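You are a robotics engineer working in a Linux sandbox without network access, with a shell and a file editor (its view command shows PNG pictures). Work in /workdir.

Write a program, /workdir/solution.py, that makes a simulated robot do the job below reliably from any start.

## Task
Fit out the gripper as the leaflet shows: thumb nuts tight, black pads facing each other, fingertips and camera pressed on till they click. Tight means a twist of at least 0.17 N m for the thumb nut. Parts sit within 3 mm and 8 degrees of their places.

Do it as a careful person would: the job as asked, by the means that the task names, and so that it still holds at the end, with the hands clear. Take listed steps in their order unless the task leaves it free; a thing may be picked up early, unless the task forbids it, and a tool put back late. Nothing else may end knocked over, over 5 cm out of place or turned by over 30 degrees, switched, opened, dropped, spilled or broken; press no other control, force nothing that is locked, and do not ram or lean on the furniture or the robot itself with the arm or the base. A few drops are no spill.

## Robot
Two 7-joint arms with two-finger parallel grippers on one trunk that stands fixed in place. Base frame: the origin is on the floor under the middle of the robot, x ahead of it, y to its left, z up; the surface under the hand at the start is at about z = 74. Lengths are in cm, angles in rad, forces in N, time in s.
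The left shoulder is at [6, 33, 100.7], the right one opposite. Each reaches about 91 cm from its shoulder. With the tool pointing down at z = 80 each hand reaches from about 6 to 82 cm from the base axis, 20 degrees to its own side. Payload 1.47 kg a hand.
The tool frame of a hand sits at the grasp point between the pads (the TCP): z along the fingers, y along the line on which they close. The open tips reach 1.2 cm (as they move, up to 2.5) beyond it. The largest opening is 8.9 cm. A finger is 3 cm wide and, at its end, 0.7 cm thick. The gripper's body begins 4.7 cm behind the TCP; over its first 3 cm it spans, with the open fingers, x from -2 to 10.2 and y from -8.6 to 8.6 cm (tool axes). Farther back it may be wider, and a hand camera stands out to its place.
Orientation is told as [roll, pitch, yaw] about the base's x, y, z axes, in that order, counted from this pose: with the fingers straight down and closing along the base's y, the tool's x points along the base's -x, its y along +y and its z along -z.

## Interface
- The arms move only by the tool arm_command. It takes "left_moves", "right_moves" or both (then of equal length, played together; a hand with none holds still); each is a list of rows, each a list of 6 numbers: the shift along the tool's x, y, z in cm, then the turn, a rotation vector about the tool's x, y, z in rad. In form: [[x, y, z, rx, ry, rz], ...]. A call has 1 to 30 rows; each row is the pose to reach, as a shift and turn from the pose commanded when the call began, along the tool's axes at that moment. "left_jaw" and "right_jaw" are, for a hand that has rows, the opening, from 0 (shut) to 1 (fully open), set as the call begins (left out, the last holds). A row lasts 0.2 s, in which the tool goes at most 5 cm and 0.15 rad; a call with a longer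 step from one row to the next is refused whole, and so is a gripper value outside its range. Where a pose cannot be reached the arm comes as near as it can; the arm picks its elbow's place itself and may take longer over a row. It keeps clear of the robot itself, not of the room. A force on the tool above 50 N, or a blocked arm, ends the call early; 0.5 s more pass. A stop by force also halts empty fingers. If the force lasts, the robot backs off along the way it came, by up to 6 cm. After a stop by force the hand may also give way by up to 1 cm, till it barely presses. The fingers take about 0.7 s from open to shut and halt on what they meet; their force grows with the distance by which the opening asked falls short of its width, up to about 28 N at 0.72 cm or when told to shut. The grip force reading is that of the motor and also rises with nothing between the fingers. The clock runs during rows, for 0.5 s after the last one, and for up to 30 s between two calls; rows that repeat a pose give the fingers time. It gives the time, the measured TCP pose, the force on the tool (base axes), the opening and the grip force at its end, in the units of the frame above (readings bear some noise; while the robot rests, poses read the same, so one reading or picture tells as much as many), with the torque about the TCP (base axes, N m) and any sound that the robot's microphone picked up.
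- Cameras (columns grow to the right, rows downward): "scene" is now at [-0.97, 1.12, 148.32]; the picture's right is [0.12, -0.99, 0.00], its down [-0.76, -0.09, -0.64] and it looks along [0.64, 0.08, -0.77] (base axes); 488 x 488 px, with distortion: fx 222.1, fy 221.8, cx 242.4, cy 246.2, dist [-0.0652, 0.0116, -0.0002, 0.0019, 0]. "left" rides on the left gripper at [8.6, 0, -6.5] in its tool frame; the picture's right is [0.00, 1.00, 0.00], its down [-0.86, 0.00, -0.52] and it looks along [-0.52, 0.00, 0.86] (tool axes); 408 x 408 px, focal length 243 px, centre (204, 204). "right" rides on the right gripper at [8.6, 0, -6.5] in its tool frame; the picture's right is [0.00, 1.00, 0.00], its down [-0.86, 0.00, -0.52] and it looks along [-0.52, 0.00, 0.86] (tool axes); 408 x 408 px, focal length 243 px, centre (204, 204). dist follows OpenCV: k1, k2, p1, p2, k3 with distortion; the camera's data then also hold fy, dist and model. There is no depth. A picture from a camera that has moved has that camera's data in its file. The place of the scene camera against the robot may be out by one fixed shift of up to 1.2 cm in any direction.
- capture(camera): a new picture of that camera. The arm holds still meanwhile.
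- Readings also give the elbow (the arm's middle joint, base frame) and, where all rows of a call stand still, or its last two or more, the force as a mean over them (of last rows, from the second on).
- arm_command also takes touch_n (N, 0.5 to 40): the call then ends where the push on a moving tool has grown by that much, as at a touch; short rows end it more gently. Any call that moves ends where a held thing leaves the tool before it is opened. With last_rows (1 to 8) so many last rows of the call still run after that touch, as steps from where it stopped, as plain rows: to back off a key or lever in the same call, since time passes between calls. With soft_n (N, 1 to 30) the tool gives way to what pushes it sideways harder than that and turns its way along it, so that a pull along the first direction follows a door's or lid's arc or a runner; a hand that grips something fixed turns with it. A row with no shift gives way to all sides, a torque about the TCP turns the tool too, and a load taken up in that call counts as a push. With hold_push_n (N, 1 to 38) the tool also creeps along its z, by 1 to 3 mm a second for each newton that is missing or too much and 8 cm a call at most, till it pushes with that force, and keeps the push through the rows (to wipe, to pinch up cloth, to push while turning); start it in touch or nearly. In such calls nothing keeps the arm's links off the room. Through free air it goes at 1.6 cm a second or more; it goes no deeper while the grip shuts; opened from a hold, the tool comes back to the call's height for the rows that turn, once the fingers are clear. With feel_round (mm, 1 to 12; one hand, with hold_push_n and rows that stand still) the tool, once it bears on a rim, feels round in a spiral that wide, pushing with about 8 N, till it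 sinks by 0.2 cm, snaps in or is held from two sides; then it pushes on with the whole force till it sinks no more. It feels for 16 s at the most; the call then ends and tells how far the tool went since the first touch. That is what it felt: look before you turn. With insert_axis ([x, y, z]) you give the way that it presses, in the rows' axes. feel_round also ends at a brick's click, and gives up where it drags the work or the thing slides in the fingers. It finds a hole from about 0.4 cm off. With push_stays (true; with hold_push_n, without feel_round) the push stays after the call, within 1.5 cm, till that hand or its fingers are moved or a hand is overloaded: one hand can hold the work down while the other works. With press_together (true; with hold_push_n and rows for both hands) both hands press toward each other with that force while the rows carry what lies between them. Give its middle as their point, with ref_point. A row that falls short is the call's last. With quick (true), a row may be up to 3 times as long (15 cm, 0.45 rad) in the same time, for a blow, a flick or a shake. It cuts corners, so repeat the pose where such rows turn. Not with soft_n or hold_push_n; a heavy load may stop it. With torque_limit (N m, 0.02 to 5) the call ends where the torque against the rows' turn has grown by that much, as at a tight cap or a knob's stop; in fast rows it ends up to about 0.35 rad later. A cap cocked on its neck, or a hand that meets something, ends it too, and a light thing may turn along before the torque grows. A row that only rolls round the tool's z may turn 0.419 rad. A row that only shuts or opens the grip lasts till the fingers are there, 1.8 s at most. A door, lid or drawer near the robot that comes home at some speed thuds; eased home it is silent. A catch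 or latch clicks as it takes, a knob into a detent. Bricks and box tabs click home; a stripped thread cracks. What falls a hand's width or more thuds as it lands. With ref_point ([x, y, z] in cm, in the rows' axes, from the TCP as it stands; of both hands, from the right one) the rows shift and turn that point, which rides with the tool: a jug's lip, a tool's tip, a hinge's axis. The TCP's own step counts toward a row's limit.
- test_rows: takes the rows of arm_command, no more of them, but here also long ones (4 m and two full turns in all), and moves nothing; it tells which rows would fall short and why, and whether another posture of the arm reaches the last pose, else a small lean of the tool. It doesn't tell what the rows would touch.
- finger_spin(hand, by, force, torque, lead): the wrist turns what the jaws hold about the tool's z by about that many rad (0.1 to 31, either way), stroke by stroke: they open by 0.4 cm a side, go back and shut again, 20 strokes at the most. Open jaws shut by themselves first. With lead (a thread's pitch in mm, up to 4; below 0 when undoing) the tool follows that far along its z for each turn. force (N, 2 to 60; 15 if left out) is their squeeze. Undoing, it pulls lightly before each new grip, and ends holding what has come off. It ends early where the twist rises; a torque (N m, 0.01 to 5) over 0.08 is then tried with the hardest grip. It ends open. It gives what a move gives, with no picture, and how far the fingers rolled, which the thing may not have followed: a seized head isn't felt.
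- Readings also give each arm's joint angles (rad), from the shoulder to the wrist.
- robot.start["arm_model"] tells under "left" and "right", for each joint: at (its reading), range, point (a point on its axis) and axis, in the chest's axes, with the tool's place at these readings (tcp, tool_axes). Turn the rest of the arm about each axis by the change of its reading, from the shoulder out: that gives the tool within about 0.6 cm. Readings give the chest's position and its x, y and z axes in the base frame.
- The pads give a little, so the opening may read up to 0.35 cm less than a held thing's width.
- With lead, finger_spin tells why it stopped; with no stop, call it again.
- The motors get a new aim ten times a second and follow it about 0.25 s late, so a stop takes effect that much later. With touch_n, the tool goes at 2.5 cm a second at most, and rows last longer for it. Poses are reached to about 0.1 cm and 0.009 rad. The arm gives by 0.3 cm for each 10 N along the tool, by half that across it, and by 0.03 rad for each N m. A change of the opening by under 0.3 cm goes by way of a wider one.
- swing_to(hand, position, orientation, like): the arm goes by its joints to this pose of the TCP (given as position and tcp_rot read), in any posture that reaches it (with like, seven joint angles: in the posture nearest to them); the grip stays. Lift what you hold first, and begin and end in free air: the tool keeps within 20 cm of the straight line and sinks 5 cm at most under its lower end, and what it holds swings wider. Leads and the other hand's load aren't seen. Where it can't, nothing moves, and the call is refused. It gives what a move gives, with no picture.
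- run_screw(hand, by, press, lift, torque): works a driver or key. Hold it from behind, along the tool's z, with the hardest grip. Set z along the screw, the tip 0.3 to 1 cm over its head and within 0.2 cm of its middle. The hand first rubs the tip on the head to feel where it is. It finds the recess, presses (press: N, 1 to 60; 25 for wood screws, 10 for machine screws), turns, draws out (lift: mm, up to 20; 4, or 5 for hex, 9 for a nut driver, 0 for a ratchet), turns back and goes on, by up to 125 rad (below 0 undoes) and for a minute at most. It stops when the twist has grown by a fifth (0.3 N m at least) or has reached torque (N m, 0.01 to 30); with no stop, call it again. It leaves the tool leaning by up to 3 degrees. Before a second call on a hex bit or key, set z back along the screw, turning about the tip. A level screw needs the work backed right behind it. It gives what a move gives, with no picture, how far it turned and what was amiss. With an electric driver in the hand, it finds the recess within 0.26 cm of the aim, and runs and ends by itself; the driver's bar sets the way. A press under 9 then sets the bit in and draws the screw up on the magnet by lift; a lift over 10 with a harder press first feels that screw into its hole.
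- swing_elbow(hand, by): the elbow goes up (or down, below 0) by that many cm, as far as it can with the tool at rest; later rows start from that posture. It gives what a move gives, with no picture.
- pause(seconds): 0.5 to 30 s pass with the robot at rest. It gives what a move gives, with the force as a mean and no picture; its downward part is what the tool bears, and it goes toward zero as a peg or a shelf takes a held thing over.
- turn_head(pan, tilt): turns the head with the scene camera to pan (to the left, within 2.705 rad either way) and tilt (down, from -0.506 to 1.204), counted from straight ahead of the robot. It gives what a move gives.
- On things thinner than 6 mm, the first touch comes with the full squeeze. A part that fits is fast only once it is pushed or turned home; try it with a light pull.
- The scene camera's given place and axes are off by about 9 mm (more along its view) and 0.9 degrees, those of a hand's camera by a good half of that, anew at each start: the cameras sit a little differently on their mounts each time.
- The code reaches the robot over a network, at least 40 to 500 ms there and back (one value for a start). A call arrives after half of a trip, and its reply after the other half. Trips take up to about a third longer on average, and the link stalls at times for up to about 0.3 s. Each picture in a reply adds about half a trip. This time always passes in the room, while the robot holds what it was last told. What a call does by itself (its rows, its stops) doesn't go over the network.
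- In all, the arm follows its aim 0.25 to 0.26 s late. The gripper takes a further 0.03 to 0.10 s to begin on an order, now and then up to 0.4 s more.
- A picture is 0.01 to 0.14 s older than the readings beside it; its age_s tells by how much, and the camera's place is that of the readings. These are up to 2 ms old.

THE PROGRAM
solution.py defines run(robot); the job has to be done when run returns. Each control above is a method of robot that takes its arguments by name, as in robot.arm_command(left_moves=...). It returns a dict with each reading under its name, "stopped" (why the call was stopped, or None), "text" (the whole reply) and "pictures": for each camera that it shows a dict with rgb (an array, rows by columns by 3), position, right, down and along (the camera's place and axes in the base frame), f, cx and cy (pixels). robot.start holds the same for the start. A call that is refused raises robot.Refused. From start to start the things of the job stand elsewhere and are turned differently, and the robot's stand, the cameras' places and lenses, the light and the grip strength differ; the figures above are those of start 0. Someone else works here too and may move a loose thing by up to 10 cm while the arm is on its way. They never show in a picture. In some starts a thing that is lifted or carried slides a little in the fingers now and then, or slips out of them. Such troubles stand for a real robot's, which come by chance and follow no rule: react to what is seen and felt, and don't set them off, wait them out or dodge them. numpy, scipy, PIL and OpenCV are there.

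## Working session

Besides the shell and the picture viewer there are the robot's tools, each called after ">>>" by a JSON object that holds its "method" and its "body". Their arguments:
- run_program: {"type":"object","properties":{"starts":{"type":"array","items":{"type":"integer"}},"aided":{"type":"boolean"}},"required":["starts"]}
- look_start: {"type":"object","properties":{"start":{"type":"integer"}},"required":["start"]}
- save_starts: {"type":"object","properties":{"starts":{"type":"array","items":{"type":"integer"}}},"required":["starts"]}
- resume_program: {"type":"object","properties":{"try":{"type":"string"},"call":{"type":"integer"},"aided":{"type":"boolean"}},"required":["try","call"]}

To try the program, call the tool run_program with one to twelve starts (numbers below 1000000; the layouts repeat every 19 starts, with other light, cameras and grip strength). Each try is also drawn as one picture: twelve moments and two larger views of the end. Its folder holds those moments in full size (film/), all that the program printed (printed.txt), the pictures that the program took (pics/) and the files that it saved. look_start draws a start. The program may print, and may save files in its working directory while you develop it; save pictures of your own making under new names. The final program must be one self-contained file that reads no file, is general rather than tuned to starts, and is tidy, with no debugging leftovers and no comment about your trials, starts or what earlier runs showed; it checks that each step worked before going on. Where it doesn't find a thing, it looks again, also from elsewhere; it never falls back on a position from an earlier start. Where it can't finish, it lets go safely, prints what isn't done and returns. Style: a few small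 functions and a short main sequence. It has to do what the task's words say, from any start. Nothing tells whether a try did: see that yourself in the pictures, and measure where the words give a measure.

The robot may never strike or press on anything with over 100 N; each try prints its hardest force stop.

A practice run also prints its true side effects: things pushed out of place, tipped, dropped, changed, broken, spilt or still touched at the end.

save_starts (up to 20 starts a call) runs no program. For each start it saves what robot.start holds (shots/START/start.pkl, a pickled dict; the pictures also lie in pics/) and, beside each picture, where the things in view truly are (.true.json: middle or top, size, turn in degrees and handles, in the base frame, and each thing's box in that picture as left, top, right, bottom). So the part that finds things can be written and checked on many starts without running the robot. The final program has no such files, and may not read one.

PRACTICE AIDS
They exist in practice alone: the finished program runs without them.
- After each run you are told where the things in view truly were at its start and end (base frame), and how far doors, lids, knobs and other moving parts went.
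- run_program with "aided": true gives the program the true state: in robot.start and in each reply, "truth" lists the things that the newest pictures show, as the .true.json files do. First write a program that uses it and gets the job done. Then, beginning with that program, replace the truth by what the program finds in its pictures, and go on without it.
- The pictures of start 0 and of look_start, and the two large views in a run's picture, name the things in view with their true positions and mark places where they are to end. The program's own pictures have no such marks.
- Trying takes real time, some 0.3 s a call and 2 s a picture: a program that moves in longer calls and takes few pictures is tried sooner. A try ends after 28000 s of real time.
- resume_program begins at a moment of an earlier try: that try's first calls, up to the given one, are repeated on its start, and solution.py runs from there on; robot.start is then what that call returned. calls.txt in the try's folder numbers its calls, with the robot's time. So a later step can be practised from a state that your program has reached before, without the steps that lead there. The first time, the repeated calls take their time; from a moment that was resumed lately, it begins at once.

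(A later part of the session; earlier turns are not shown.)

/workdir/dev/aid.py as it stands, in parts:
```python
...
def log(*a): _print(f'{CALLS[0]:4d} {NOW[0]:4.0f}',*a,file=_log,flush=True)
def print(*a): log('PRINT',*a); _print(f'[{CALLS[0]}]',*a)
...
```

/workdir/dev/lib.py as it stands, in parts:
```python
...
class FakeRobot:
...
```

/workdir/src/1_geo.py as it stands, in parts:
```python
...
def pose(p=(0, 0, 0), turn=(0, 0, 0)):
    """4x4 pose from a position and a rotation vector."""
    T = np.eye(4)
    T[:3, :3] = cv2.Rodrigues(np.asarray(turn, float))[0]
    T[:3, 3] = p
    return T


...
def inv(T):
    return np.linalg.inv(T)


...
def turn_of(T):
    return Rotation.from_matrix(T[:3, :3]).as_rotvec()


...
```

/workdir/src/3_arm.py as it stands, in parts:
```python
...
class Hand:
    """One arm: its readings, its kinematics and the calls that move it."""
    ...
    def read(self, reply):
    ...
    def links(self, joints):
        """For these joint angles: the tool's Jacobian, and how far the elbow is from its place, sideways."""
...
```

```bash
cd /workdir; cut -c1-230 runs/023_start3/log.txt | tail -12; grep -v "     seat\|arm_co: in row\|torque" runs/023_start16/log.txt | cut -c1-200 | head -150
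```

```text
  41   45   find stand 9 1.07 ('#0', array([65.5,  6.8, 76.9]), array([-0.  , -0.01,  0.  ]))
  41   45   find leaflet 9 1.07 ('#1', array([97.7,  7.2, 83.5]), array([0.  , 0.52, 0.01]))
  68   93    arm_co: the right forearm leant on something, up to 26 N | stops so far: 1 | row 3 (right hand): the arm was blocked (forearm on something outside);  F [-0.4, -0.6, -0.3] Tz 0.01 w 8.89
  68   93 PRINT Stopped: the right hand was stopped on its way. Not fitted: camera plate, gripper body, gripper finger, gripper finger, thumb nut, thumb nut, fingertip, fingertip, wrist camera
  69   95    swing_: the right forearm leant on something, up to 15 N | stops so far: 1 F [0.0, 0.2, 0.1] Tz 0.02 w 8.89
  70   96    swing_: stops so far: 1 F [-0.6, 0.3, -0.2] Tz -0.03 w 8.89
  71   97    swing_: stops so far: 1 F [0.0, -0.2, 0.4] Tz -0.03 w 8.89
  72   98    swing_: stops so far: 1 F [0.1, -0.9, 0.1] Tz 0.0 w 8.89
  73  100    arm_co: stops so far: 1 F [-0.4, -0.7, 0.4] Tz 0.0 w 8.89
  73  100 END
  43   47   find stand 9 1.05 ('#0', array([64.1,  1.6, 76.9]), array([0.  , 0.  , 0.01]))
  43   47   find leaflet 9 1.14 ('#1', array([95.2,  1.2, 83.3]), array([ 0.  ,  0.52, -0.01]))
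  88  119   find stand 17 1.11 ('#2', array([64.5,  1.7, 76.6]), array([-0.02, -0.  ,  0.  ]))
  88  119   cal 0.81 [66.809  1.478 73.949] [-0.013 -0.001 -0.002]
  88  119   cal 0.64 [62.296  1.566 74.139] [-0.001  0.026  3.14 ]
  88  119   find leaflet 17 1.26 ('#3', array([95.8,  0.9, 83.4]), array([ 0.  ,  0.53, -0.01]))
  88  119   find gripper body 17 1.38 ('#4', array([68.9, 30.3, 78.1]), array([-0.01,  0.  , -1.22]))
  88  119   find camera plate 17 1.34 ('#5', array([51.1, 20.2, 74.7]), array([ 0.  ,  0.  , -1.54]))
  88  119   find plate rest 17 1.42 ('#6', array([58.8, 18.5, 74.6]), array([0., 0., 0.]))
  88  119   find wrist camera 17 1.35 ('#7', array([ 44.7, -12.2,  75.3]), array([-0.  , -0.01, -2.23]))
  88  119   find fingertip 17 1.31 ('#8', array([52.8, -7.4, 75.3]), array([-0.01,  0.  , -2.72]))
  88  119   find fingertip 17 1.33 ('#9', array([ 46.8, -24.1,  75.4]), array([ 0.  , -0.01, -0.41]))
  88  119   find thumb nut 17 1.42 ('#10', array([56. ,  6.6, 74.6]), array([0. , 0. , 2.4]))
  88  119   find thumb nut 17 1.43 ('#11', array([ 64.7, -13.5,  74.6]), array([-0.  , -0.  ,  1.71]))
  88  119   find gripper finger 17 1.50 ('#12', array([ 71.6, -13. ,  77.6]), array([-0.  , -0.01, -1.49]))
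  88  119   find gripper finger 17 1.35 ('#13', array([ 57.2, -29.8,  77.6]), array([-0.01,  0.  ,  1.81]))
  89  140 == state 1
  90  152 == state 1 camera plate
  90  152  pick camera plate cost 6.0 left w5.6+1.8 turn 0 from [51.1 20.2 74.7] G[-7.   0.   2.4] pick 92/0 place 180/1
  93  160    refit #14 1.34 [-0.03 -0.05  0.03] [-0.001 -0.     0.001]
  96  162    refit #15 1.43 [-0.02 -0.02 -0.03] [-0.003 -0.001 -0.   ]
  96  162    refit #16 1.49 [-0.02 -0.02 -0.02] [-0.003 -0.001 -0.   ]
 104  174    hold #17 q 0.79 0.79 moved [-0.02  0.02 -0.02] [ 0.002  0.001 -0.001] w 5.6
 107  176    hold #18 q 0.79 0.79 moved [ 0.  0. -0.] [ 0. -0. -0.] w 5.6
 109  179    arm_co: row 9 (left hand): touch;  F [-0.5, 1.0, -0.5] Tz -0.02 w 5.6
 109  179   inserted [ 0.04 -0.09  0.  ] [-0.005 -0.006  0.004]
 109  179   let go F [-0.5  1.  -0.5] w 5.6
 114  185   seated [66.804  1.53  77.949] [-0.013 -0.001 -0.002]
 115  186 == state 2 gripper body
 115  186  pick gripper body cost 1.0 left w5.0+1.8 turn 0 from [68.9 30.3 78.1] G[0. 0. 5.] pick -160/0 place 90/1
 119  190    refit #23 1.20 [ 0.05  0.01 -0.07] [ 0.004 -0.004 -0.003]
 122  192    refit #24 1.21 [ 0.02 -0.02 -0.11] [ 0.004 -0.004 -0.002]
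 122  192    refit #25 1.33 [ 0.01 -0.01 -0.12] [ 0.005 -0.003 -0.002]
 130  205    hold #26 q 0.54 0.59 moved [ 0.02  0.06 -0.04] [ 0.002 -0.003 -0.002] w 5.01
 133  207    hold #27 q 0.53 0.59 moved [0.01 0.01 0.  ] [-0.001 -0.     0.   ] w 5.01
 135  211    arm_co: row 8 (left hand): touch;  F [-1.3, -0.6, -3.3] Tz -0.01 w 5.01
 135  211   inserted [ 0.02 -0.02 -0.06] [ 0.001 -0.001 -0.002]
 135  211   let go F [-1.3 -0.6 -3.3] w 5.01
 140  217   seated [66.802  1.539 78.649] [-0.013 -0.001 -0.002]
 141  218 == state 3 gripper finger
 141  218  pick gripper finger cost 3.7 right w1.2+1.8 turn 0 from [ 71.6 -13.   77.6] G[ 2.5 -0.9  5.5] pick -175/10 place 180/10
 162  242    refit #32 1.40 [ 0.02 -0.01 -0.03] [0.007 0.002 0.007]
 165  244    refit #33 1.44 [ 0.    0.01 -0.02] [ 0.007  0.001 -0.001]
 165  244    refit #34 1.50 [ 0.01  0.   -0.01] [0.008 0.001 0.001]
 190  270    arm_co: right hand out of reach, approached as far as the arm can: row 2 (row 2: joint 1 at its end (1 is at the shoulder); short by 1.6 cm and 0.0 rad) F [0.2, -0.1, -0.4] Tz -0.01 w 1.2
 190  270 PRINT Trying again: the right hand was stopped on its way
 191  271    arm_co: right hand out of reach, approached as far as the arm can: row 2 (row 2: joint 1 at its end (1 is at the shoulder); short by 0.4 cm and 0.0 rad) F [-0.1, 0.1, -0.7] Tz 0.0 w 1.21
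 213  291    hold #35 q 0.85 0.85 moved [ 0.01  0.04 -0.03] [ 0.    -0.     0.001] w 1.21
 215  294    arm_co: row 7 (right hand): touch;  F [0.3, 0.3, 0.8] Tz 0.03 w 1.21
 215  294   let go F [0.3 0.3 0.8] w 1.21
 220  300    refit #36 1.45 [-0.06  0.01 -0.06] [ 0.002 -0.001  0.006]
 221  301 == state 3 gripper finger
 221  301  pick gripper finger cost 2.4 left w1.2+1.8 turn 0 from [41.9  2.1 77.6] G[ 2.5 -0.7  5.6] pick -140/0 place 180/1
 243  324    refit #37 1.36 [-0.01  0.01 -0.01] [-0.001 -0.    -0.004]
 246  326    refit #38 1.41 [ 0.01 -0.01 -0.  ] [-0.     0.001 -0.003]
 246  326    refit #39 1.44 [ 0.   -0.   -0.01] [-0.001  0.    -0.005]
 254  338    hold #40 q 0.84 0.84 moved [ 0.08 -0.14 -0.1 ] [-0.004 -0.011 -0.001] w 1.2
 254  338    support #41 q=0.66 [ 0.07 -0.11 -0.02] [ 0.    -0.     0.013]
 257  339    hold #42 q 0.87 0.87 moved [ 0.01 -0.01 -0.  ] [ 0.001  0.003 -0.   ] w 1.2
 257  339    support #43 q=0.73 [-0.01  0.02 -0.02] [ 0.001 -0.    -0.002]
 259  342    arm_co: row 9 (left hand): touch;  F [0.7, 0.3, 0.2] Tz 0.02 w 1.2
 259  342   inserted [0.05 0.   0.16] [ 0.005 -0.003 -0.005]
 259  342   let go F [0.7 0.3 0.2] w 1.2
 264  348   seated [66.807  5.92  85.262] [-0.007 -0.011 -1.561]
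 265  349 == state 4 gripper finger
 265  349  pick gripper finger cost 3.9 right w1.2+1.8 turn 0 from [ 57.2 -29.8  77.6] G[2.5 0.3 6.4] pick -166/10 place -179/10
 275  361    refit #48 1.35 [ 0.04  0.02 -0.01] [0.004 0.003 0.01 ]
 278  363    refit #49 1.36 [ 0.06  0.02 -0.01] [0.005 0.004 0.007]
 278  363    refit #50 1.43 [ 0.05  0.02 -0.01] [0.005 0.004 0.006]
 305  390    hold #51 q 0.47 0.54 moved [ 0.01  0.03 -0.01] [ 0.005 -0.006  0.003] w 1.22
 305  390    support #52 q=0.74 [-0.03  0.09  0.  ] [ 0.    -0.001  0.014]
 308  393    hold #53 q 0.44 0.87 moved [ 0.01  0.23 -0.01] [0.001 0.    0.003] w 1.22
 308  393    support #54 q=0.75 [-0.02 -0.    0.01] [ 0.001 -0.    -0.002]
 311  395    hold #55 q 0.9 0.9 moved [-0.    0.01 -0.  ] [-0.001 -0.001 -0.002] w 1.22
 311  395    support #56 q=0.78 [ 0.03 -0.03  0.01] [ 0.    -0.001  0.   ]
 313  398    arm_co: row 9 (right hand): touch;  F [-0.3, 0.4, 0.5] Tz -0.01 w 1.22
 313  398   inserted [ 0.03 -0.01  0.06] [-0.006 -0.004  0.001]
 313  398   let go F [-0.3  0.4  0.5] w 1.22
 360  450   seated [66.906 -2.826 85.376] [-0.012  0.004  1.593]
 361  451 == state 5 thumb nut
 361  451  pick thumb nut cost 6.9 left w2.4+1.8 turn 1.6 from [56.   6.6 74.6] G[0.8 0.  3.1] pick 168/20 place 151/21
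 374  477    refit #65 1.18 [ 0.04 -0.05  0.02] [-0.001 -0.002 -0.   ]
 377  479    refit #66 1.17 [ 0.04 -0.03  0.02] [-0.001 -0.002  0.   ]
 377  479    refit #67 1.33 [ 0.04 -0.04  0.02] [-0.001 -0.002 -0.   ]
 379  483    arm_co: row 3 (left hand): touch;  F [-0.4, 0.6, 0.2] Tz 0.0 w 4.27
 379  483   let go F [-0.4  0.6  0.2] w 4.27
 382  488 PRINT Trying again: the thumb nut did not come between the fingers
 383  489 == state 5
 396  510   find thumb nut 3 1.29 ('#68', array([56. ,  6.6, 74.6]), array([ 0.  ,  0.  , -1.82]))
 397  512 == state 5 thumb nut
 397  512  pick thumb nut cost 5.9 left w2.4+1.8 turn 1.6 from [56.   6.6 74.6] G[0.8 0.  3.1] pick 166/20 place 151/21
 400  526    refit #69 1.16 [ 0.09 -0.04  0.01] [-0. -0. -0.]
 403  529    refit #70 1.17 [ 0.08 -0.05  0.  ] [-0. -0.  0.]
 403  529    refit #71 1.30 [ 0.09 -0.04 -0.  ] [-0. -0.  0.]
 411  540    hold #72 q 0.71 0.71 moved [-0.01 -0.02  0.02] [-0.001  0.022 -0.   ] w 2.41
 411  540    support #73 q=0.55 [-0.   -0.05  0.  ] [ 0.    -0.001 -0.002]
 414  541    hold #74 q 0.65 0.65 moved [ 0. -0.  0.] [-0.001  0.003 -0.   ] w 2.41
 414  541    support #75 q=0.61 [ 0.04 -0.02  0.  ] [ 0.    -0.001 -0.007]
 416  544    arm_co: row 3 (left hand): touch;  F [0.3, -0.6, 0.2] Tz -0.02 w 2.41
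 416  544   inserted [-0.05  0.04  0.63] [ 0.004 -0.003  0.001]
 498  762   tight True
 498  762   let go F [ 1.2  0.4 -0.5] w 2.34
 514  787   seated [66.738  7.806 86.07 ] [-0.012  0.011  2.632]
 515  788 == state 6 thumb nut
 515  788  pick thumb nut cost 7.1 right w2.4+1.8 turn 1.6 from [ 64.7 -13.5  74.6] G[-1.1  0.   3. ] pick -157/10 place -59/9
 530  818    refit #84 1.18 [0.04 0.03 0.01] [-0.002  0.002 -0.   ]
 533  820    refit #85 1.13 [ 0.03 -0.    0.  ] [-0.002  0.002  0.   ]
 533  820    refit #86 1.25 [0.03 0.02 0.  ] [-0.002  0.002 -0.   ]
 545  836    hold #87 q 0.77 0.77 moved [-0.01  0.04 -0.03] [ 0.    -0.031  0.   ] w 2.39
 545  836    support #88 q=0.54 [-0.08  0.08 -0.  ] [-0.    -0.001 -0.024]
 548  837    hold #89 q 0.79 0.79 moved [-0.02  0.01  0.  ] [-0.001 -0.012 -0.   ] w 2.39
 548  837    support #90 q=0.54 [ 0.02  0.04 -0.01] [-0.    -0.002 -0.001]
 551  839    hold #91 q 0.81 0.81 moved [-0.01  0.    0.  ] [-0.    -0.003 -0.   ] w 2.39
 551  839    support #92 q=0.56 [ 0.01 -0.   -0.01] [-0.    -0.002 -0.001]
 553  841    arm_co: row 4 (right hand): touch;  F [-0.4, 0.2, 0.1] Tz 0.01 w 2.39
 553  841   inserted [ 0.06 -0.02  0.58] [ 0.003 -0.002 -0.002]
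 635 1070   tight True
 635 1070   let go F [1.5 0.8 0.3] w 2.34
 640 1076   seated [66.672 -4.672 86.181] [-0.018  0.004  2.083]
 641 1077 == state 7 fingertip
 641 1077  pick fingertip cost 4.0 left w1.9+1.8 turn 0 from [52.8 -7.4 75.3] G[ 0.2 -0.2  3.2] pick 114/10 place -179/10
 655 1097    refit #97 1.18 [0.03 0.01 0.02] [ 0.001 -0.009  0.003]
 658 1100    refit #98 1.19 [ 0.01 -0.03  0.02] [ 0.002 -0.009 -0.005]
 658 1100    refit #99 1.32 [ 0.01 -0.01  0.02] [ 0.002 -0.009 -0.01 ]
 666 1111    hold #100 q 0.81 0.81 moved [-0.05 -0.    0.06] [-0.001  0.012  0.001] w 1.84
 666 1111    support #101 q=0.80 [ 0.04 -0.04  0.  ] [ 0.     0.    -0.023]
 669 1113    hold #102 q 0.81 0.81 moved [-0.05 -0.    0.04] [ 0.001 -0.002 -0.001] w 1.84
 669 1113    support #103 q=0.85 [0.02 0.01 0.  ] [ 0.     0.    -0.006]
 671 1116    arm_co: heard: snap | row 11 (left hand): touch;  F [-1.5, -1.5, 0.7] Tz -0.04 w 1.84
 671 1116   inserted [-0.07 -0.1  -0.21] [-0.003 -0.007 -0.003]
 671 1116   let go F [-1.5 -1.5  0.7] w 1.84
 676 1122   seated [66.806  3.456 91.191] [-0.007 -0.01  -1.59 ]
 677 1123 == state 8 fingertip
 677 1123  pick fingertip cost 5.7 right w2.6+1.8 turn 0 from [ 46.8 -24.1  75.4] G[-0.2  0.   2.8] pick 157/10 place -89/9
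 685 1135    refit #108 0.93 [-0.   -0.01 -0.03] [-0.003  0.007 -0.007]
 688 1137    refit #109 1.01 [-0.01 -0.01 -0.05] [-0.003  0.007  0.014]
 688 1137    refit #110 1.08 [-0.01 -0.01 -0.05] [-0.003  0.008  0.013]
 705 1160    hold #111 q 0.68 0.68 moved [-0.03 -0.   -0.05] [ 0.    -0.046 -0.001] w 2.59
 705 1160    support #112 q=0.73 [ 0.04 -0.06  0.  ] [ 0.     0.    -0.011]
 708 1161    hold #113 q 0.73 0.73 moved [-0.   -0.   -0.01] [-0.    -0.007  0.   ] w 2.59
 708 1161    support #114 q=0.67 [0.04 0.02 0.  ] [-0.     0.     0.002]
 710 1165    arm_co: heard: snap | row 10 (right hand): touch;  F [-1.7, -0.3, -0.2] Tz -0.01 w 2.59
 710 1165   inserted [ 0.03 -0.03 -0.07] [ 0.007 -0.003  0.   ]
 710 1165   let go F [-1.7 -0.3 -0.2] w 2.59
 715 1171   seated [66.925 -0.304 91.254] [-0.011  0.004  1.584]
 716 1172 == state 9 wrist camera
 716 1172  pick wrist camera cost 4.6 right w4.4+1.8 turn 0 from [ 44.7 -12.2  75.3] G[0.2 0.  2.9] pick -128/10 place -0/10
 720 1183    refit #119 1.30 [-0.01  0.05  0.05] [0.009 0.    0.003]
 723 1185    refit #120 1.33 [0.03 0.07 0.05] [0.009 0.    0.003]
 723 1185    refit #121 1.44 [0.01 0.05 0.06] [0.008 0.001 0.003]
```

View /workdir/runs/023_start16/film.png

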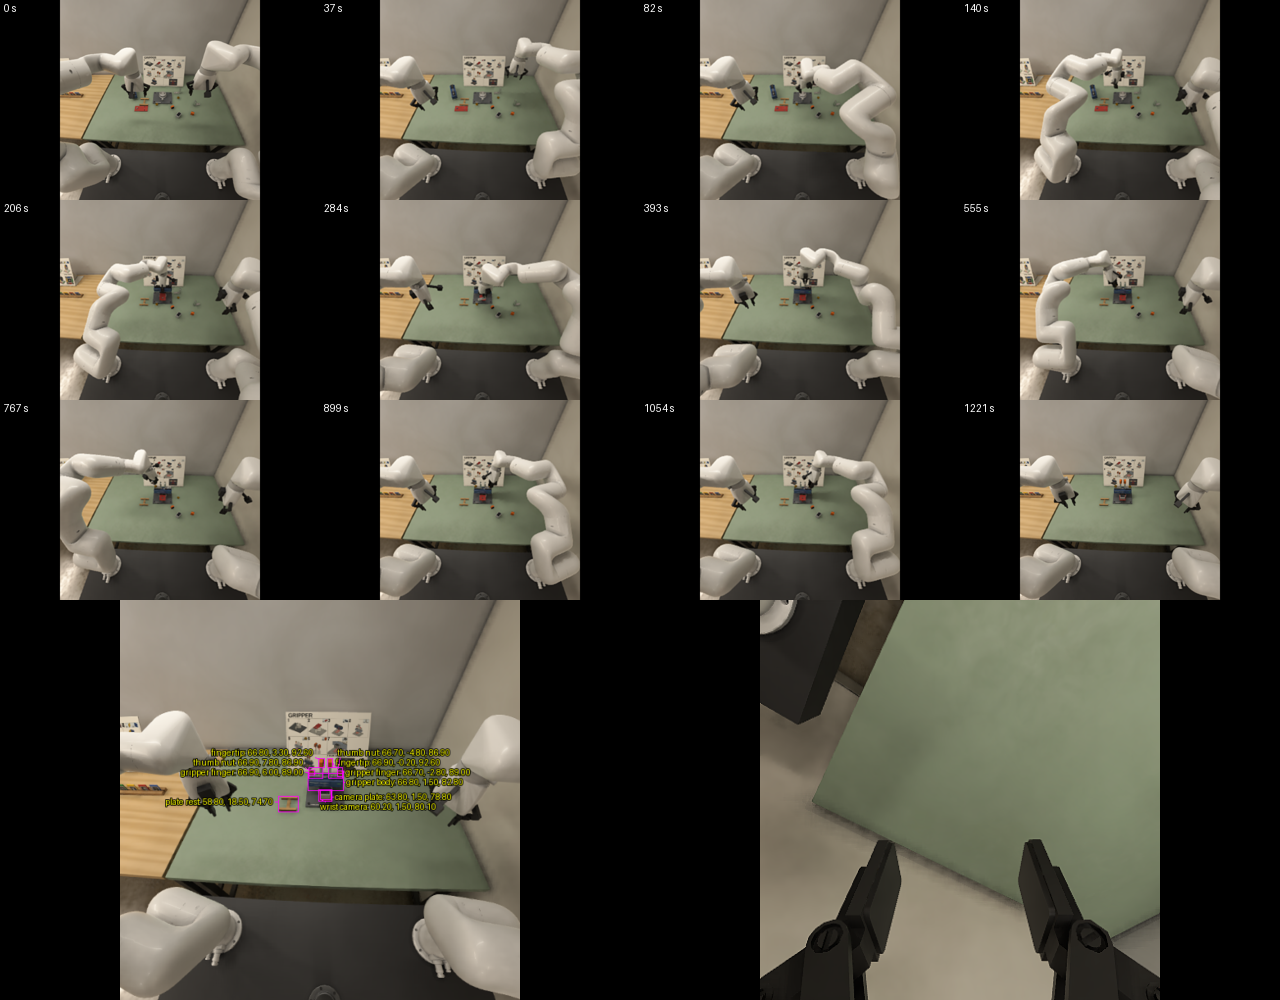

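```bash
cd /workdir; cat > dev/jl.py <<'E'
import pickle,sys,numpy as np
np.set_printoptions(suppress=True,precision=2,linewidth=200)
L=pickle.load(open(sys.argv[1]+'/log.pkl','rb')); h=sys.argv[2]; off=int(sys.argv[5]) if len(sys.argv)>5 else 0
for i in range(int(sys.argv[3]),int(sys.argv[4])+1):
    n,k,r=L[i-1-off]
    if n!='capture': print(i,n[:5],len(k.get(h+'_moves',[])),np.array(r[h+'_position']).round(1),np.array(r[h+'_tcp_rot']),'J',np.array(r[h+'_joint angles']),'E',np.array(r[h+'_elbow']).round(0))
E
python3 dev/jl.py runs/023_start3 right 56 73; python3 dev/jl.py runs/023_start16 right 166 192; python3 -c "
import pickle;m=pickle.load(open('shots/3/start.pkl','rb'))['arm_model']['right'];print(m['range'],m['point'],m['at'])"; grep -n "^ *68\b" runs/023_start3/calls.txt | cut -c1-200
```

```text
57 arm_c 14 [59.6  5.7 90.5] [ 0.38 -0.04 -1.45] J [ 1.41  0.72 -0.92  1.64  0.46  0.74 -1.28] E [ 14. -12. 121.]
58 swing 0 [59.7  5.7 90.6] [ 0.38 -0.04 -1.46] J [ 1.24  0.61 -0.68  1.65  0.2   0.7  -1.11] E [ 16. -15. 122.]
59 arm_c 16 [63.7  7.3 92.4] [-0.    0.4   2.88] J [ 1.32  0.95 -1.03  1.27  0.55  1.01  0.68] E [ 16. -10. 116.]
60 arm_c 1 [63.7  7.3 92.4] [-0.    0.4   2.88] J [ 1.32  0.95 -1.03  1.27  0.55  1.01  0.68] E [ 16. -10. 116.]
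62 arm_c 12 [65.6 -0.3 90.7] [ 0.   -0.2   1.57] J [ 0.97  0.95 -0.96  1.15  0.95  1.38  1.63] E [ 24. -14. 115.]
63 arm_c 1 [65.6 -0.3 90.7] [ 0.   -0.2   1.57] J [ 0.97  0.95 -0.96  1.15  0.95  1.38  1.63] E [ 24. -15. 115.]
65 swing 0 [65.5 -0.3 90.7] [ 0.   -0.2   1.57] J [ 0.83  0.82 -0.64  1.17  0.68  1.26  1.72] E [ 25. -17. 117.]
66 arm_c 5 [ 52.7 -14.   95.3] [ 0.   -0.12  1.55] J [ 1.19  0.15 -0.89  1.97  0.27  1.05  1.77] E [ 13. -27. 129.]
67 swing 0 [ 52.8 -13.9  95.3] [ 0.   -0.12  1.55] J [ 1.4   0.22 -1.12  1.96  0.36  1.08  1.71] E [ 12. -25. 129.]
68 arm_c 3 [ 45.5 -21.8  98.2] [-0.01 -0.08  1.53] J [ 1.33 -0.43 -0.96  2.24 -0.32  1.14  2.14] E [  8. -43. 128.]
69 swing 0 [ 45.5 -21.8  98.3] [-0.01 -0.08  1.53] J [ 0.93 -0.29 -0.63  2.25 -0.11  1.1   1.97] E [  6. -38. 130.]
70 swing 0 [ 45.5 -21.8  98.3] [-0.01 -0.08  1.53] J [ 0.57 -0.24 -0.3   2.25 -0.    1.09  1.88] E [  5. -35. 130.]
71 swing 0 [ 45.5 -21.8  98.2] [-0.01 -0.08  1.53] J [ 0.2  -0.23  0.03  2.25  0.09  1.09  1.8 ] E [  4. -33. 130.]
72 swing 0 [ 45.5 -21.8  98.3] [-0.01 -0.08  1.53] J [-0.14 -0.25  0.35  2.24  0.18  1.1   1.74] E [  4. -31. 130.]
73 arm_c 5 [ 34.8 -33.1 102.2] [-0.  0.  1.] J [-0.29 -0.68  0.22  2.46  0.14  1.35  1.99] E [ -8. -28. 127.]
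166 arm_c 1 [ 70.1 -15.7  84.3] [-0.    0.18 -3.06] J [ 2.8  -0.87 -2.29  1.48 -0.81  0.97  0.62] E [ 30. -37. 117.]
167 arm_c 3 [ 71.  -15.6  79.4] [-0.    0.17 -3.06] J [ 2.86 -0.95 -2.36  1.44 -0.84  0.91  0.64] E [ 32. -37. 115.]
168 arm_c 1 [ 71.  -15.6  79.4] [-0.    0.17 -3.06] J [ 2.86 -0.95 -2.36  1.44 -0.84  0.91  0.64] E [ 32. -37. 115.]
169 arm_c 3 [ 71.1 -15.6  82.6] [-0.    0.17 -3.06] J [ 2.84 -0.92 -2.32  1.43 -0.82  0.96  0.62] E [ 31. -37. 116.]
170 swing 0 [ 71.  -15.6  82.6] [-0.    0.18 -3.06] J [ 2.97 -0.81 -2.54  1.45 -0.6   0.87  0.52] E [ 30. -34. 118.]
171 swing 0 [ 71.  -15.7  82.6] [-0.    0.18 -3.06] J [ 2.93 -0.84 -2.48  1.45 -0.67  0.89  0.56] E [ 31. -35. 117.]
172 swing 0 [ 71.  -15.6  82.6] [-0.    0.18 -3.06] J [ 2.9  -0.86 -2.43  1.44 -0.71  0.91  0.58] E [ 31. -36. 117.]
173 swing 0 [ 71.  -15.6  82.6] [-0.    0.18 -3.06] J [ 2.86 -0.89 -2.36  1.44 -0.78  0.94  0.61] E [ 31. -36. 116.]
174 arm_c 3 [ 71.  -15.7  88.7] [-0.    0.17 -3.06] J [ 2.83 -0.83 -2.29  1.39 -0.73  1.06  0.56] E [ 30. -36. 118.]
175 arm_c 2 [ 70.9 -15.7  92.6] [-0.    0.17 -3.06] J [ 2.83 -0.79 -2.25  1.33 -0.7   1.15  0.54] E [ 29. -36. 119.]
176 swing 0 [ 71.  -15.6  92.6] [-0.    0.17 -3.06] J [ 2.96 -0.7  -2.48  1.34 -0.51  1.08  0.45] E [ 28. -34. 120.]
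177 swing 0 [ 71.  -15.6  92.6] [-0.    0.17 -3.06] J [ 2.93 -0.72 -2.42  1.34 -0.56  1.09  0.48] E [ 29. -34. 120.]
178 swing 0 [ 70.9 -15.7  92.6] [-0.    0.17 -3.06] J [ 3.   -0.68 -2.56  1.35 -0.45  1.06  0.43] E [ 28. -33. 121.]
179 swing 0 [ 70.9 -15.6  92.5] [-0.    0.17 -3.06] J [ 2.96 -0.71 -2.47  1.35 -0.52  1.08  0.46] E [ 28. -34. 120.]
180 arm_c 3 [69.3 -9.4 94. ] [ 0.01  0.18 -3.09] J [ 2.98 -0.78 -2.29  1.28 -0.69  1.19  0.66] E [ 29. -33. 119.]
181 swing 0 [69.3 -9.3 93.9] [ 0.    0.17 -3.09] J [ 3.03 -0.75 -2.39  1.28 -0.61  1.16  0.62] E [ 29. -32. 120.]
182 swing 0 [69.3 -9.2 93.9] [ 0.    0.17 -3.09] J [ 3.03 -0.75 -2.38  1.28 -0.61  1.16  0.62] E [ 29. -32. 120.]
183 swing 0 [69.3 -9.2 93.9] [ 0.    0.17 -3.09] J [ 3.03 -0.75 -2.38  1.28 -0.61  1.16  0.62] E [ 29. -32. 120.]
184 swing 0 [69.3 -9.2 93.9] [ 0.    0.17 -3.09] J [ 3.03 -0.75 -2.38  1.28 -0.61  1.16  0.62] E [ 29. -32. 120.]
185 arm_c 3 [67.7 -2.8 95.1] [ 0.01  0.17 -3.11] J [ 3.06 -0.93 -2.08  1.13 -0.91  1.36  0.83] E [ 31. -30. 116.]
186 swing 0 [67.6 -2.8 95.3] [ 0.01  0.18 -3.11] J [ 3.06 -0.92 -2.08  1.14 -0.91  1.36  0.83] E [ 31. -30. 116.]
187 swing 0 [67.6 -2.8 95.3] [ 0.01  0.17 -3.11] J [ 3.06 -0.92 -2.08  1.14 -0.91  1.36  0.83] E [ 31. -30. 116.]
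188 swing 0 [67.6 -2.8 95.3] [ 0.01  0.18 -3.11] J [ 3.06 -0.92 -2.08  1.14 -0.91  1.36  0.83] E [ 31. -30. 116.]
189 swing 0 [67.6 -2.8 95.3] [ 0.01  0.18 -3.11] J [ 3.06 -0.92 -2.08  1.14 -0.91  1.36  0.83] E [ 31. -30. 116.]
190 arm_c 3 [66.8 -0.1 95.8] [ 0.01  0.18 -3.13] J [ 3.06 -1.21 -1.57  1.04 -1.41  1.66  0.95] E [ 34. -30. 111.]
191 arm_c 4 [66.8 -0.2 96.2] [ 0.01  0.18 -3.13] J [ 3.06 -1.2  -1.57  1.03 -1.41  1.66  0.95] E [ 34. -30. 111.]
192 swing 0 [66.8 -0.2 96.2] [ 0.01  0.18 -3.13] J [ 3.06 -1.2  -1.57  1.04 -1.41  1.66  0.95] E [ 34. -30. 111.]
[[-3.05433, 3.05433], [-2.02458, 2.05949], [-3.05433, 3.05433], [-0.05236, 3.15905], [-3.05433, 3.05433], [-1.65806, 3.10669], [-3.05433, 3.05433]] [[6.0, -33.0, 0.0], [6.0, -33.0, 0.0], [0.75, -41.46, 27.56], [5.72, -40.37, 28.84], [39.16, -30.1, 25.81], [39.16, -30.1, 25.81], [46.29, -27.48, 16.11]] [1.01508, -0.3468, -0.76882, 2.13628, -0.25028, 1.26868, -2.78869]
68:68 93.4 s arm_command
```

```bash
cd /workdir; grep "     seat" runs/023_start16/log.txt | cut -c1-120 | awk '{print $1,$4,$5,$6,$7,$8,$9}' | tr '\n' ';' | cut -c1-2600; echo; tail -9 runs/023_start16/log.txt | grep -v " seat #" | cut -c1-170;  grep torque runs/023_start16/log.txt | cut -c1-170; cd dev; cat > t14.py <<'E'
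from lib import *
run='/workdir/runs/023_start16'
V=pickle.load(open(run+'/views.pkl','rb'))
e=np.array([v['at'][:3,3]-v['aim'][:3,3] for v in V]); print(np.abs(e).max(0),e.std(0),[ (v['call'],x.round(2)) for v,x in zip(V,e) if np.linalg.norm(x)>.15])
L=pickle.load(open(run+'/log.pkl','rb')); R=FakeRobot(16); H={n:Hand(R,n) for n in('left','right')}; prev=None; out=[]
for i,(n,k,r) in enumerate(L):
    if n=='arm_command' and prev:
        h=H['left' if 'left_moves' in k else 'right']; h.read(prev); rows=k[h.name+'_moves']; j=h.joints; last=A=h.at; j0=j
        for row in rows:
            T=A@pose(row[:3],row[3:]); tw=np.r_[T[:3,3]-last[:3,3],turn_of(T@inv(last))]; j=j+np.linalg.pinv(h.links(j)[0])@tw; last=T
        if len(rows)>3 and not r['stopped']: out.append((i+1,j0[2],j[2],r[h.name+'_joint angles'][2]))
    if n!='capture': prev=r
out=np.array(out); d=out[:,3]-out[:,2]; print(len(d),np.percentile(np.abs(d),[50,90,100])); print(out[np.abs(d)>.15].round(2))
print([(i+1,k['left_moves' if 'left_moves' in k else 'right_moves'].__len__()) for i,(n,k,r) in enumerate(L) if n=='arm_command' and 416<i<424],[L[i][2]['time'] for i in range(416,424)])
E
python3 t14.py
```

```text
114 #19 q=0.90 [66.842 1.462 77.918] [-0.003;114 #20 q=0.90 [66.842 1.462 77.925] [-0.003;114 #21 q=0.90 [66.842 1.462 77.929] [-0.003;114 #22 q=0.41 [66.757 1.676 78.919] [-0.006;140 #28 q=0.82 [66.743 1.554 78.565] [;140 #29 q=0.82 [66.736 1.553 78.569] [;140 #30 q=0.82 [66.735 1.553 78.57 ];140 #31 q=0.42 [66.545 1.43 79.002] [-0.044;264 #44 q=0.89 [66.744 5.959 85.451] [-0.011;264 #45 q=0.81 [66.842 5.976 85.68 ];264 #46 q=0.81 [66.855 5.976 85.714] [;264 #47 q=0.60 [66.707 5.976 86.154] [-0.039;318 #57 q=0.78 [66.895 -2.821 85.527] [;318 #58 q=0.78 [66.906 -2.816 85.561] [;318 #59 q=0.80 [66.929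 -2.811 85.628] [;318 #60 q=0.54 [67.005 -2.864 86.737] [0.004;360 #61 q=0.81 [66.838 -2.849 85.362] [;360 #62 q=0.81 [66.838 -2.849 85.363] [;360 #63 q=0.55 [66.835 -2.835 86.104] [;360 #64 q=0.56 [66.835 -2.835 86.111] [;503 #76 q=0.84 [66.925 7.765 85.845] [-0.008;503 #77 q=0.83 [66.961 7.742 86.088] [-0.001;503 #78 q=0.76 [67.011 7.752 86.314] [-0.002;503 #79 q=0.26 [66.848 7.761 87.533] [-0.011;514 #80 q=0.79 [66.97 7.77 85.994] [-0.015;514 #81 q=0.79 [66.974 7.763 86.004] [-0.019;514 #82 q=0.79 [66.979 7.767 86.008] [-0.023;514 #83 q=0.36 [66.954 7.829 86.849] [0.002;640 #93 q=0.82 [66.7 -4.722 86.143] [-0.018;640 #94 q=0.77 [66.705 -4.69 86.271] [-0.021;640 #95 q=0.62 [66.692 -4.62 86.649] [-0.029;640 #96 q=0.42 [66.671 -4.673 87.353] [-0.013;676 #104 q=0.83 [66.779 3.371 91.033] [-0.022;676 #105 q=0.83 [66.803 3.368 91.118] [-0.026;676 #106 q=0.67 [66.762 3.396 91.598] [-0.017;676 #107 q=0.57 [66.797 3.415 91.761] [-0.017;715 #115 q=0.82 [66.98 -0.345 91.17 ];715 #116 q=0.78 [66.982 -0.333 91.217] [-0.022;715 #117 q=0.49 [66.931 -0.393 91.993] [-0.007;715 #118 q=0.55 [66.936 -0.407 92.267] [-0.034;740 #126 q=0.89 [60.152 1.487 78.658] [-0.007;740 #127 q=0.90 [60.143 1.482 78.672] [-0.006;740 #128 q=0.39 [60.053 1.489 79.375] [0.013;740 #129 q=0.45 [60.164 1.51 80.008] [;

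 735 1201    arm_co: heard: snap | row 8 (right hand): touch;  F [-0.7, -0.8, 1.4] Tz -0.02 w 4.39
 735 1201   inserted [-0.06  0.02  0.05] [ 0.004 -0.003 -0.006]
 735 1201   let go F [-0.7 -0.8  1.4] w 4.39
 740 1207   seated [60.237  1.464 78.596] [ 0.006 -0.021 -3.126]
 750 1220 END
 489  739    arm_co: row 6 (left hand): the torque grew by the amount asked;  F [1.1, 2.3, -0.6] Tz 0.01 w 2.35
 492  747    arm_co: row 11 (left hand): the torque grew by the amount asked;  F [0.8, 1.7, 0.2] Tz 0.05 w 2.41
 495  756    arm_co: row 20 (left hand): the torque grew by the amount asked;  F [0.9, 1.6, 0.8] Tz 0.04 w 2.36
 498  762    arm_co: row 3 (left hand): the torque grew by the amount asked;  F [1.2, 0.4, -0.5] Tz 0.04 w 2.34
 626 1040    arm_co: row 3 (right hand): the torque grew by the amount asked;  F [-0.1, 0.3, 0.1] Tz -0.06 w 2.38
 635 1070    arm_co: row 7 (right hand): the torque grew by the amount asked;  F [1.5, 0.8, 0.3] Tz 0.06 w 2.34
[0.218 0.18  0.209] [0.077 0.079 0.076] [(13, array([ 0.05,  0.14, -0.11])), (16, array([-0.09, -0.08, -0.11])), (21, array([-0.06,  0.18, -0.02])), (31, array([ 0.08, -0.17, -0.01])), (43, array([0.14, 0.12, 0.21])), (78, array([ 0.16, -0.1 ,  0.05])), (104, array([-0.15,  0.12, -0.01])), (119, array([0.19, 0.13, 0.  ])), (130, array([-0.22, -0.05,  0.2 ])), (133, array([-0.19, -0.16,  0.14])), (165, array([-0.1 , -0.05, -0.13])), (254, array([ 0.09, -0.03, -0.13])), (264, array([-0.04, -0.09, -0.14])), (318, array([ 0.05, -0.05,  0.15])), (377, array([ 0.13, -0.05,  0.08])), (545, array([-0.15,  0.08, -0.07])), (658, array([0.03, 0.11, 0.2 ])), (666, array([ 0.03, -0.15,  0.09])), (669, array([ 0.04, -0.15,  0.04])), (688, array([-0.08,  0.12, -0.12])), (723, array([-0.12,  0.17, -0.07])), (740, array([ 0.08,  0.16, -0.  ]))]
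170 [0.014 0.028 0.208]
[[ 68.    -0.88  -1.44  -1.64]
 [271.    -2.75  -2.61  -2.41]]
[(418, 14), (419, 2), (420, 13), (421, 14), (422, 2), (423, 13), (424, 14)] [546.7, 550.2, 551.6, 554.8, 558.4, 559.5, 562.7, 566.3]
```

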